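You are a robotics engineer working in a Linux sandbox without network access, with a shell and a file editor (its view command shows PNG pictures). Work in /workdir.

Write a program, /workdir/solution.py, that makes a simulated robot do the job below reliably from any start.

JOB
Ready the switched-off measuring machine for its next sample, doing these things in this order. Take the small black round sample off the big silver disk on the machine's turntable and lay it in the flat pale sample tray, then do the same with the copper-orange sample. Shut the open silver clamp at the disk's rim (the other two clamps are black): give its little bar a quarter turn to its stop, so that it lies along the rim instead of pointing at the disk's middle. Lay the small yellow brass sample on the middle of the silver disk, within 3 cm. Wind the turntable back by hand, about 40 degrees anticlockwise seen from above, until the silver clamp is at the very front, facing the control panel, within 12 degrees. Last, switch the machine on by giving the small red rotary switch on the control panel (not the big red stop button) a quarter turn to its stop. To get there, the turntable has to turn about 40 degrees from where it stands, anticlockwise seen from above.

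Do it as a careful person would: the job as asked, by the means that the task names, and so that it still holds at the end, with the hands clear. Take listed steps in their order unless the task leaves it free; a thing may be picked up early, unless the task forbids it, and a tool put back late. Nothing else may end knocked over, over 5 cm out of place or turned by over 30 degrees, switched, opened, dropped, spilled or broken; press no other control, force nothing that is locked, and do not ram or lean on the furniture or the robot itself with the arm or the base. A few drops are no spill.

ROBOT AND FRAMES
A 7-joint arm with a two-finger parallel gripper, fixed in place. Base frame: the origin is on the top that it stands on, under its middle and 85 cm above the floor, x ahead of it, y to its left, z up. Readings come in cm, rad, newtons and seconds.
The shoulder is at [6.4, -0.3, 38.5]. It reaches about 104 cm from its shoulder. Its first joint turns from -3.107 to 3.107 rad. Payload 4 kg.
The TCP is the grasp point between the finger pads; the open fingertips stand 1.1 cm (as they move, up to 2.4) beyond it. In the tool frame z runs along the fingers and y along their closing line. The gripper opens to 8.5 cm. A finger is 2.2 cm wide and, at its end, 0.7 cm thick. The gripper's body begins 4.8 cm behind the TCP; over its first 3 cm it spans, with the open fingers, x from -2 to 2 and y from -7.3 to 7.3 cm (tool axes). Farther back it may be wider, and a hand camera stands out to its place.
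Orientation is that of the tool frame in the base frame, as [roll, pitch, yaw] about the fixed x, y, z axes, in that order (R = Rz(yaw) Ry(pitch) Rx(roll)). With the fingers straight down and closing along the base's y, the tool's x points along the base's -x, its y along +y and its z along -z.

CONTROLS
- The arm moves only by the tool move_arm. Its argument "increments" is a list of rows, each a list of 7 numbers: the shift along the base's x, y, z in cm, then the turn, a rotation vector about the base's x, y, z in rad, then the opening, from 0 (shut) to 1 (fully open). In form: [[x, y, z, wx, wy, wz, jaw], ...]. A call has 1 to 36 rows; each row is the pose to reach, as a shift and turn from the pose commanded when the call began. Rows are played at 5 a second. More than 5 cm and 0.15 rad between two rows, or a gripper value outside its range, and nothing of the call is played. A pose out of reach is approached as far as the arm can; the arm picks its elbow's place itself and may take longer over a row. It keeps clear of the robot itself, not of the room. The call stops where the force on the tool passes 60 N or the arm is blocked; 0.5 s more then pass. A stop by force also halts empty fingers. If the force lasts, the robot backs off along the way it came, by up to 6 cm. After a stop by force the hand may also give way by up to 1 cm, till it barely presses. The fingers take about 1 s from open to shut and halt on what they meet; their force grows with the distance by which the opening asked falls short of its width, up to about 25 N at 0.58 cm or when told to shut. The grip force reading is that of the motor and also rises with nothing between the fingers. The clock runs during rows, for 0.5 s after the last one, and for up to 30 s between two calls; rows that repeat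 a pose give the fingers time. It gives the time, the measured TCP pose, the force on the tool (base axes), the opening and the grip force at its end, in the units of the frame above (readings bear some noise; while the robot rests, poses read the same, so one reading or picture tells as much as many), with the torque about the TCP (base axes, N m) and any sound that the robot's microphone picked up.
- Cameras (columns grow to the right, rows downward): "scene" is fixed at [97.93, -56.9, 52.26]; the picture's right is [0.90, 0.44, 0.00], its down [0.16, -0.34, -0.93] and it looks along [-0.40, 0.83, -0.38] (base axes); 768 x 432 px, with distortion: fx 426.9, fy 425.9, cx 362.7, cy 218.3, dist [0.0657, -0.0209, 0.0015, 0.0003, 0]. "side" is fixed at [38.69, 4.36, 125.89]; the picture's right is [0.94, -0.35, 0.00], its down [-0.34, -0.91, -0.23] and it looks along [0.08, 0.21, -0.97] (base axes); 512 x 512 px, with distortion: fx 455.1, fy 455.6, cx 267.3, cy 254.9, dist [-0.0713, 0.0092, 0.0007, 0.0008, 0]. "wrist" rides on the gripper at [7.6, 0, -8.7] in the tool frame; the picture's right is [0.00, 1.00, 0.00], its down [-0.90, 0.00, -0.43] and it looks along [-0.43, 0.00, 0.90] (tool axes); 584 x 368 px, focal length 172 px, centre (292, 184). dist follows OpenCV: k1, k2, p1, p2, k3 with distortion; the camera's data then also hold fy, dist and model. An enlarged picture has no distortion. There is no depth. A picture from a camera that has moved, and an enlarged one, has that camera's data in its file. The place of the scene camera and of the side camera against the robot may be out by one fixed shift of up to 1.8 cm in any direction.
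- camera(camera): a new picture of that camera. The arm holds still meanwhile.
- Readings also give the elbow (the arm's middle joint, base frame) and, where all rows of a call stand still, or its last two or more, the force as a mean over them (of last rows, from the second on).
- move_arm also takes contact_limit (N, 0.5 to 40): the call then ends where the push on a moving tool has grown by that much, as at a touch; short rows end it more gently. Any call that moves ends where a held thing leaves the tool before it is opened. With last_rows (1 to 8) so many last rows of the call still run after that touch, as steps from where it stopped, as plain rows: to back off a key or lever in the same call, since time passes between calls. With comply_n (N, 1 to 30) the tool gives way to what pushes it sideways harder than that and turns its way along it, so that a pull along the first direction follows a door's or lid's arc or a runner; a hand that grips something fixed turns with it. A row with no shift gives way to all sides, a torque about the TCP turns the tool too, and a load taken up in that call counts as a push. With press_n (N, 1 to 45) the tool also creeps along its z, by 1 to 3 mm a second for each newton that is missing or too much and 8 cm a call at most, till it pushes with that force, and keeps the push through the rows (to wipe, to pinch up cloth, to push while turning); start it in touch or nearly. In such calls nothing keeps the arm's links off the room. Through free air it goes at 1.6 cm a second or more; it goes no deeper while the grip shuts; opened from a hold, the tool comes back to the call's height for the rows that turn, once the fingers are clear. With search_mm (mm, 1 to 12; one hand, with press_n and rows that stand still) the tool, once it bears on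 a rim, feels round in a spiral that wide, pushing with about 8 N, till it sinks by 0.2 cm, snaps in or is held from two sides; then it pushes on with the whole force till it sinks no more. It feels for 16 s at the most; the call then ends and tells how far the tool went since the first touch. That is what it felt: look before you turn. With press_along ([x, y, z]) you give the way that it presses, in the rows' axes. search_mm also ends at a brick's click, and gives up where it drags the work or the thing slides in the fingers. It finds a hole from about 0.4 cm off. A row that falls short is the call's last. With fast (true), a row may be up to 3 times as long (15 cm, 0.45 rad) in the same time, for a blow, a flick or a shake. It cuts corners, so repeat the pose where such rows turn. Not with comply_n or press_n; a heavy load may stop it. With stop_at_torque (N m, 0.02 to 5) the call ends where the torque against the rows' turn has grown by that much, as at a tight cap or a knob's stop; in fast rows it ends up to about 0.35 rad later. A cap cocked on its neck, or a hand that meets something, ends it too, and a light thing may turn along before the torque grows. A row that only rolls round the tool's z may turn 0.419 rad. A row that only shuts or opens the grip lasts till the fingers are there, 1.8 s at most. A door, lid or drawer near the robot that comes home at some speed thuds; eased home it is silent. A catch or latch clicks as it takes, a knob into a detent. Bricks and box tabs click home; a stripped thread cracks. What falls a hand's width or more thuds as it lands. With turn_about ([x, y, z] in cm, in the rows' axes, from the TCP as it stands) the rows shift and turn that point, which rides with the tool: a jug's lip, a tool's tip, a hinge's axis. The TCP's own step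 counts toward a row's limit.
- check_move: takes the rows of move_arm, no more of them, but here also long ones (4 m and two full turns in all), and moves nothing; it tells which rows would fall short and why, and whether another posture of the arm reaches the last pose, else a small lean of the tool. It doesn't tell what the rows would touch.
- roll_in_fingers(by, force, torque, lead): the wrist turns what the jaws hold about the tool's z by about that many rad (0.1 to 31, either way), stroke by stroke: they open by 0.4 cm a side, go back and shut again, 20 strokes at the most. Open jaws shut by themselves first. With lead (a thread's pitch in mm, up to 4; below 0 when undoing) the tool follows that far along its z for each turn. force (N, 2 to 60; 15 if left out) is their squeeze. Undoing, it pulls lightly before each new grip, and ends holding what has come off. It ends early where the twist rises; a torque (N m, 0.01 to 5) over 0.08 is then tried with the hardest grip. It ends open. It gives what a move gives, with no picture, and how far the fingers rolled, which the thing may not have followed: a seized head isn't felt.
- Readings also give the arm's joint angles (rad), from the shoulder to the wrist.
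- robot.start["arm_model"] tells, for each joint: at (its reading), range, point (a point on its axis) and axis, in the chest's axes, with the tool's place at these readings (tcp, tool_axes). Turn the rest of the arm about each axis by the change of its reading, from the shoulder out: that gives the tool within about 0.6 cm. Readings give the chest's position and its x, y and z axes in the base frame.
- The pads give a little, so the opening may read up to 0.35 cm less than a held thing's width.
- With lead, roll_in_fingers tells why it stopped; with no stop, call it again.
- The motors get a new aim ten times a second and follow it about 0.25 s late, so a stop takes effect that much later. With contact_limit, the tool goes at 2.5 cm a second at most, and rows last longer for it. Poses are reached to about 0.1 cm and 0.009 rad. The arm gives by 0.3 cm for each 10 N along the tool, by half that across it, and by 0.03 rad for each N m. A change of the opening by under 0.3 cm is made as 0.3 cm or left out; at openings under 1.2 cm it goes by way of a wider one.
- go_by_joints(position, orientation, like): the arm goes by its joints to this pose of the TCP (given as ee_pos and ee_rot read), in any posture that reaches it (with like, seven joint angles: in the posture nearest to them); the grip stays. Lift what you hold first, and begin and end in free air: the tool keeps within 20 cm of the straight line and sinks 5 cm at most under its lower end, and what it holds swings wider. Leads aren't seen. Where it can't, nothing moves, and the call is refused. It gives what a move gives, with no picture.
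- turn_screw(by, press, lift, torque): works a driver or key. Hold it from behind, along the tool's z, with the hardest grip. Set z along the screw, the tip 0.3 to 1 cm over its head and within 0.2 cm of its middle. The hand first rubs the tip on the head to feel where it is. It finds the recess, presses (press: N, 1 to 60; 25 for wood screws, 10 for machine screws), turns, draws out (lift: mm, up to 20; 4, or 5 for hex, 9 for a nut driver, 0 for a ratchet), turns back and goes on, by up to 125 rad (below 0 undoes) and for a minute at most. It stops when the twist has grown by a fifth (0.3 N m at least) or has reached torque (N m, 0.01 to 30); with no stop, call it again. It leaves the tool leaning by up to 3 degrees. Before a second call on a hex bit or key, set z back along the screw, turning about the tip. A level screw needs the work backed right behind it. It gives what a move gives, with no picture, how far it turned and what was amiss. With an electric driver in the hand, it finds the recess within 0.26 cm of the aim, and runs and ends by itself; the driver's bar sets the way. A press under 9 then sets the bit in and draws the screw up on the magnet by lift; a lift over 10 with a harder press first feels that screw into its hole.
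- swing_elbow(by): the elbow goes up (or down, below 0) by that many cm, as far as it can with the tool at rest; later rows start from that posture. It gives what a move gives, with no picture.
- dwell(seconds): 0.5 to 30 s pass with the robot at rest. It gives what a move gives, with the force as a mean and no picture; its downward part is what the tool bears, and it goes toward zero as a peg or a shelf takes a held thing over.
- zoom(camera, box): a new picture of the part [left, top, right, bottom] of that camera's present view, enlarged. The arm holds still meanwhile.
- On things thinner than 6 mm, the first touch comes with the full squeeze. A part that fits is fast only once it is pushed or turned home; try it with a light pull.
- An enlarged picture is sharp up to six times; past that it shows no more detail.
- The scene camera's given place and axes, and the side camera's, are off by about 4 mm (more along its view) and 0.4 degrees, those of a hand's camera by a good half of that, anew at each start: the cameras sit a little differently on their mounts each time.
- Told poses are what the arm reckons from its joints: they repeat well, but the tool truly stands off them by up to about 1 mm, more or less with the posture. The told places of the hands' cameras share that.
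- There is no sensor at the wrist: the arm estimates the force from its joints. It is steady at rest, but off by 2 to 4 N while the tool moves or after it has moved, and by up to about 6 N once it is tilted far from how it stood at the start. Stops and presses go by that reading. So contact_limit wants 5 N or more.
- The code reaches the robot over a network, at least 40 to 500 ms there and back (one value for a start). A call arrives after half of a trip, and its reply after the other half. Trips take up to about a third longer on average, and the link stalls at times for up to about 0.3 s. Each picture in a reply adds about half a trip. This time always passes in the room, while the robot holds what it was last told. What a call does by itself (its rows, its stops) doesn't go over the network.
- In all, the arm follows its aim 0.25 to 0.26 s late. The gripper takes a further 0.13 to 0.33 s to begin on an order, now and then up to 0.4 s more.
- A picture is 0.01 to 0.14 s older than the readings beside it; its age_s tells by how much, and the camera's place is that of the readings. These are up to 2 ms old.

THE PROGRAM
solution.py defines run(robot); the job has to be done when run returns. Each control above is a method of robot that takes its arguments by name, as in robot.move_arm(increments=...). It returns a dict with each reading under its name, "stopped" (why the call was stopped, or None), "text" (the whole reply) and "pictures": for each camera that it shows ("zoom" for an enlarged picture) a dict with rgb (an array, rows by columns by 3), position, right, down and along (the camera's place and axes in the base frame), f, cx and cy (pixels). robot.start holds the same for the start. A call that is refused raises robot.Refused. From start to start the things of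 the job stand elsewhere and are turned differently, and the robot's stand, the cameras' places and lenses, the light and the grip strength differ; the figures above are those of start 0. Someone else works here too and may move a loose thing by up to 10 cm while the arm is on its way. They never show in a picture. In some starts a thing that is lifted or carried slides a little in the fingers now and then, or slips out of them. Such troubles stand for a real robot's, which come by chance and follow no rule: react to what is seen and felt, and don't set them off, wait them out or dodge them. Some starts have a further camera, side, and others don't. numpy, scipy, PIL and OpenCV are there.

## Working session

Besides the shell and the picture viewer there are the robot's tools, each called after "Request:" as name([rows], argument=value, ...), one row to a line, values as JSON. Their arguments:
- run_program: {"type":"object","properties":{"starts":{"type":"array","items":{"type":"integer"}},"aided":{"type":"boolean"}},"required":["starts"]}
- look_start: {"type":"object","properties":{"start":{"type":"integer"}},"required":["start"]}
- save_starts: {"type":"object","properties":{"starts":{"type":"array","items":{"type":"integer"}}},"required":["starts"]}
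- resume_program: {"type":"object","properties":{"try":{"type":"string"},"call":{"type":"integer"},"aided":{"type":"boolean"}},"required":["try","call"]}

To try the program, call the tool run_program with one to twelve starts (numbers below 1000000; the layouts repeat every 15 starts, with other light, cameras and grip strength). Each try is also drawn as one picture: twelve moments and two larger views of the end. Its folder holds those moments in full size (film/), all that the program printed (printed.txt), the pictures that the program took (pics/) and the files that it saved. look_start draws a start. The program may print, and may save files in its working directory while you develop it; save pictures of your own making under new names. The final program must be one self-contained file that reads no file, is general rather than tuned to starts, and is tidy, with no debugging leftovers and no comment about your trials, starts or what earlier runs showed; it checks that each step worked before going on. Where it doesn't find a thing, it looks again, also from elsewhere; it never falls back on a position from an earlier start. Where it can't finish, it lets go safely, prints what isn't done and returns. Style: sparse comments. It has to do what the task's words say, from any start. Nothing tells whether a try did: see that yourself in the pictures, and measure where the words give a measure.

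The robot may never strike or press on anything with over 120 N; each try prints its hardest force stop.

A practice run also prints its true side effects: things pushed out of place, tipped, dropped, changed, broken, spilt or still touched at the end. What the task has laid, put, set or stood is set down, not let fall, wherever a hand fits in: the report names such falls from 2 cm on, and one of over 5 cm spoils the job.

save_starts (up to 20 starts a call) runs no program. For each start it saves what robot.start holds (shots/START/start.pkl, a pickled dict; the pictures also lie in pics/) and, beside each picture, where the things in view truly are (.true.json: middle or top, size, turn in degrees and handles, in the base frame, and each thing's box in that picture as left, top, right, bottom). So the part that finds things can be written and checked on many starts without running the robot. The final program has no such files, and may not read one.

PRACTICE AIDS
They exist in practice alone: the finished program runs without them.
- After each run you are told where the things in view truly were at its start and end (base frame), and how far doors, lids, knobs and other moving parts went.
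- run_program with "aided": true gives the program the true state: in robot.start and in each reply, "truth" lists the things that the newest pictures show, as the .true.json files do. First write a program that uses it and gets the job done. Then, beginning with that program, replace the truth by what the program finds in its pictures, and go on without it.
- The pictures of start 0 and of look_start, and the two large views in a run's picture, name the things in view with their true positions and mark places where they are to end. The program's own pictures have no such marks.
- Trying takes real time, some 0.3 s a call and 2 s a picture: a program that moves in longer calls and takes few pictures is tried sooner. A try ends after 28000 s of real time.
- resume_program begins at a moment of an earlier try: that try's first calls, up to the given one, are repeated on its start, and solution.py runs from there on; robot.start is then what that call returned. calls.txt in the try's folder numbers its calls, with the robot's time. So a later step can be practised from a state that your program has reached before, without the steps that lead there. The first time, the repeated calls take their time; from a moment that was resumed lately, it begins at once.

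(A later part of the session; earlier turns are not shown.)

View /tmp/sheet_027_start211.png

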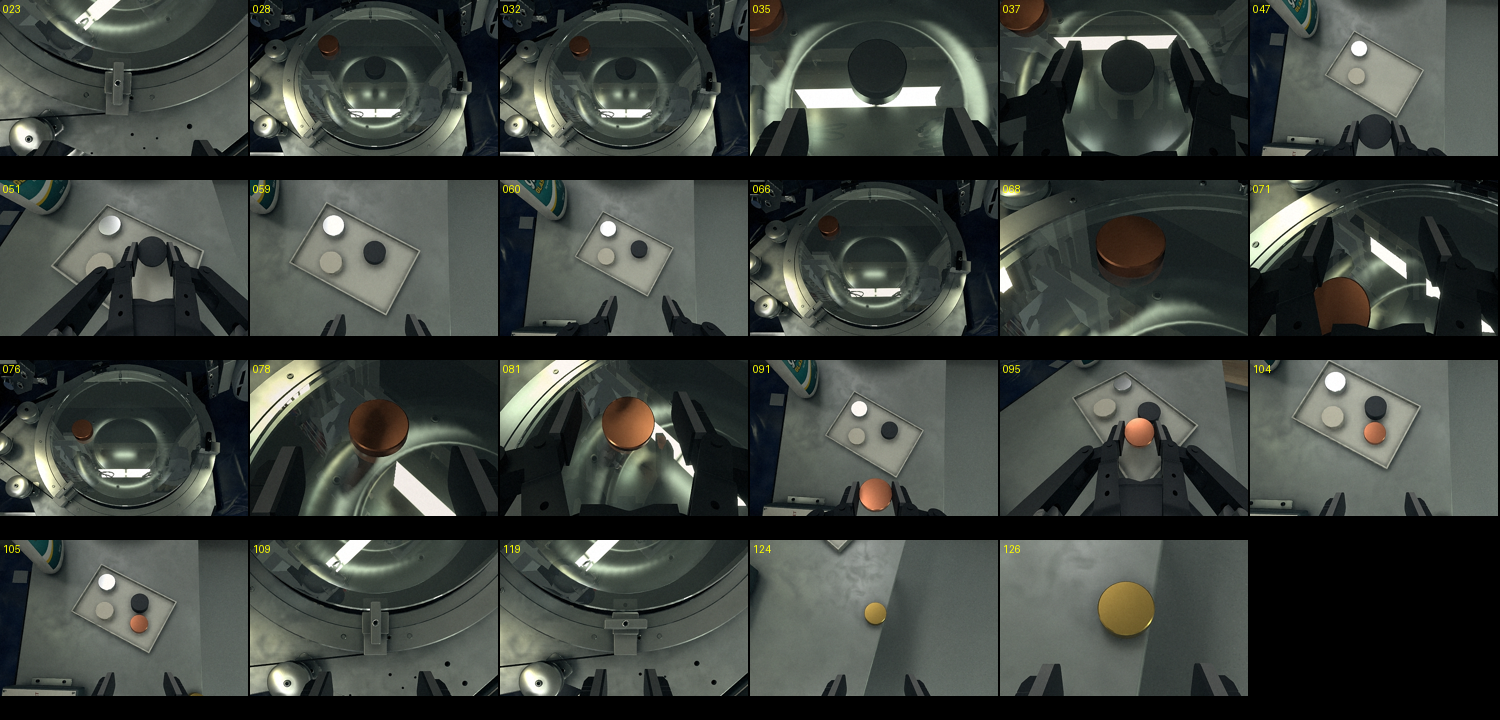

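View /tmp/sheet_027_start212.png

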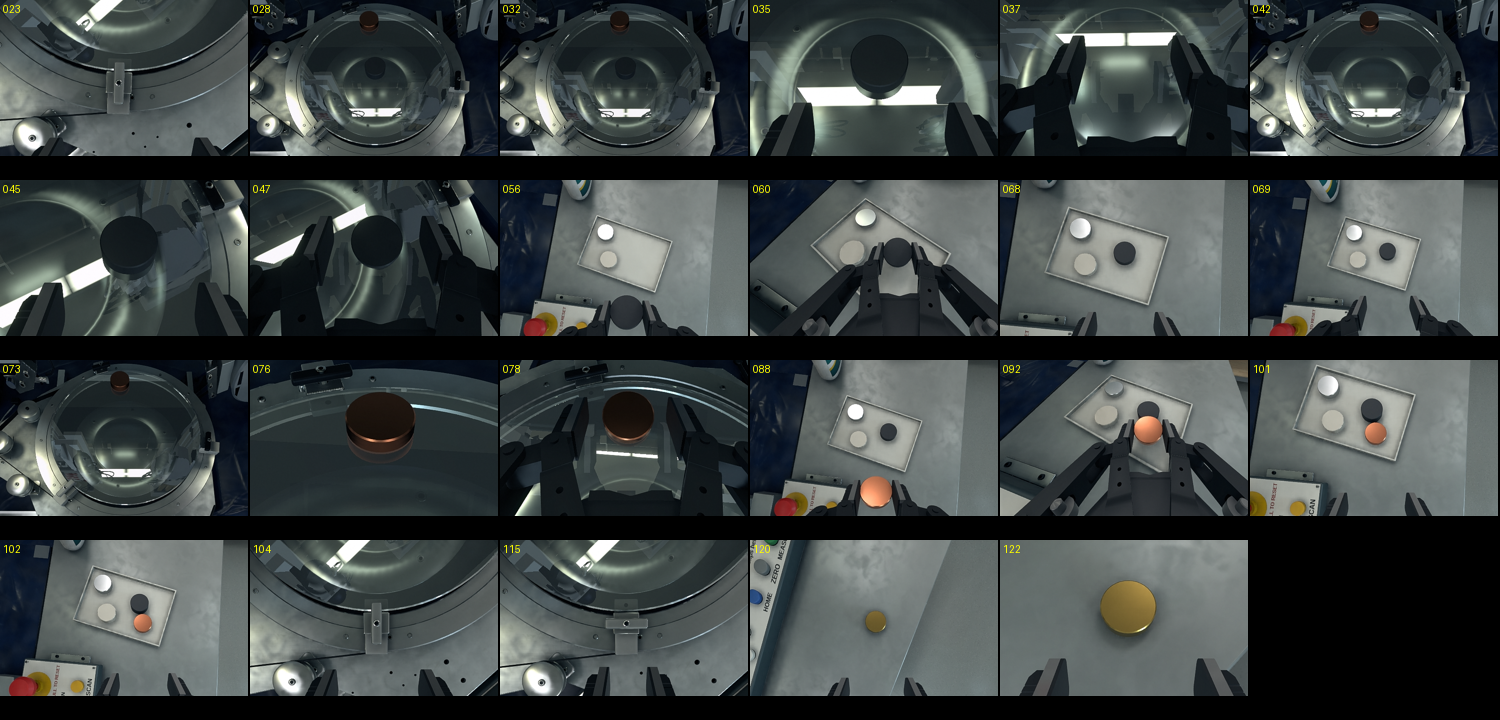

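View /tmp/sheet_026_start205.png

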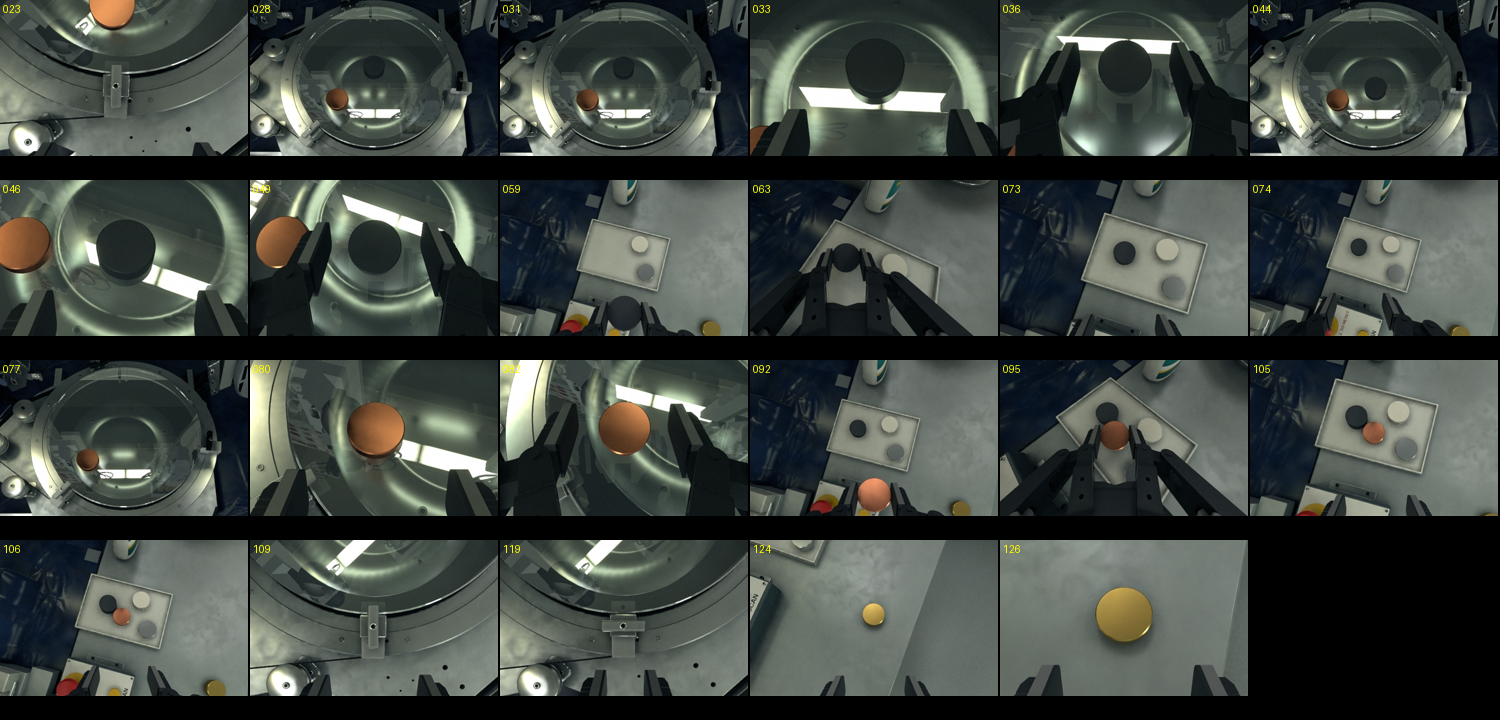

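View /tmp/sheet_026_start204.png

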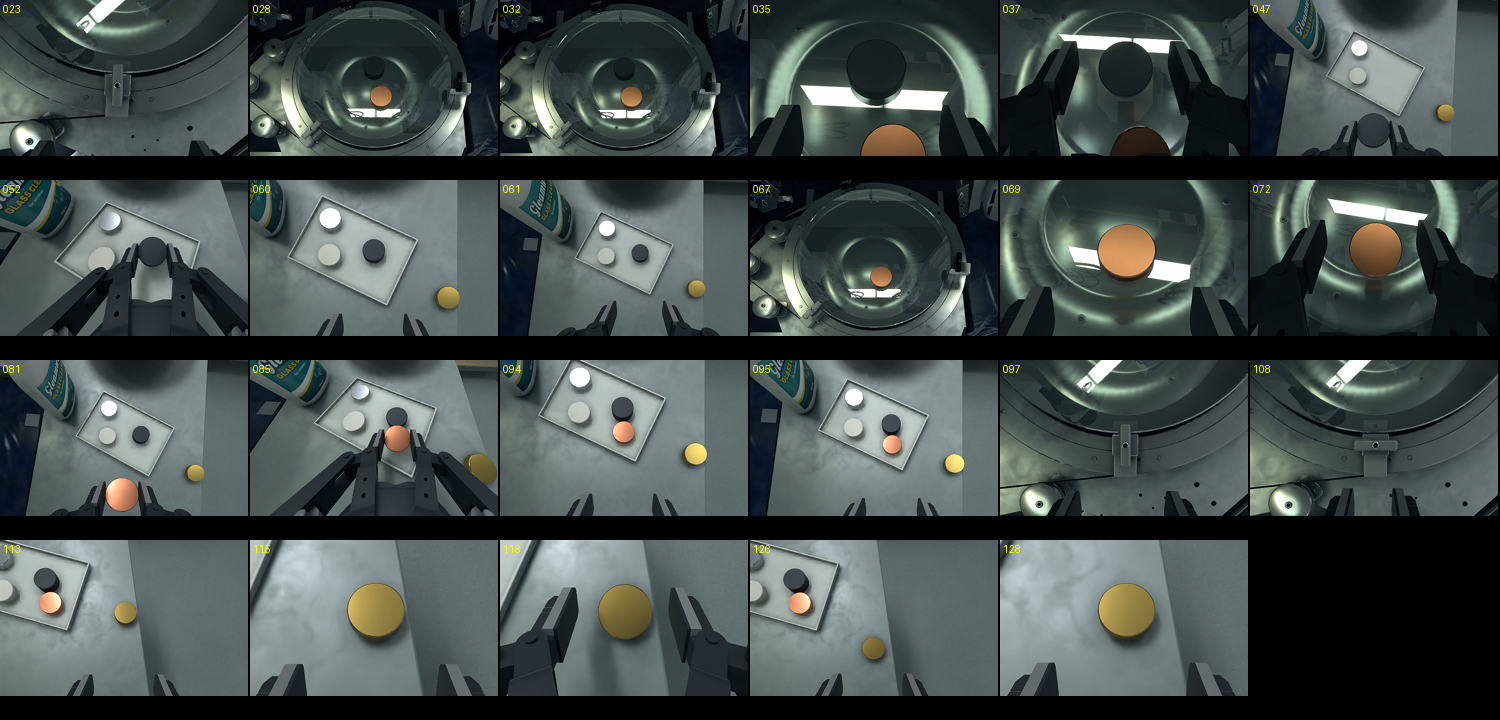

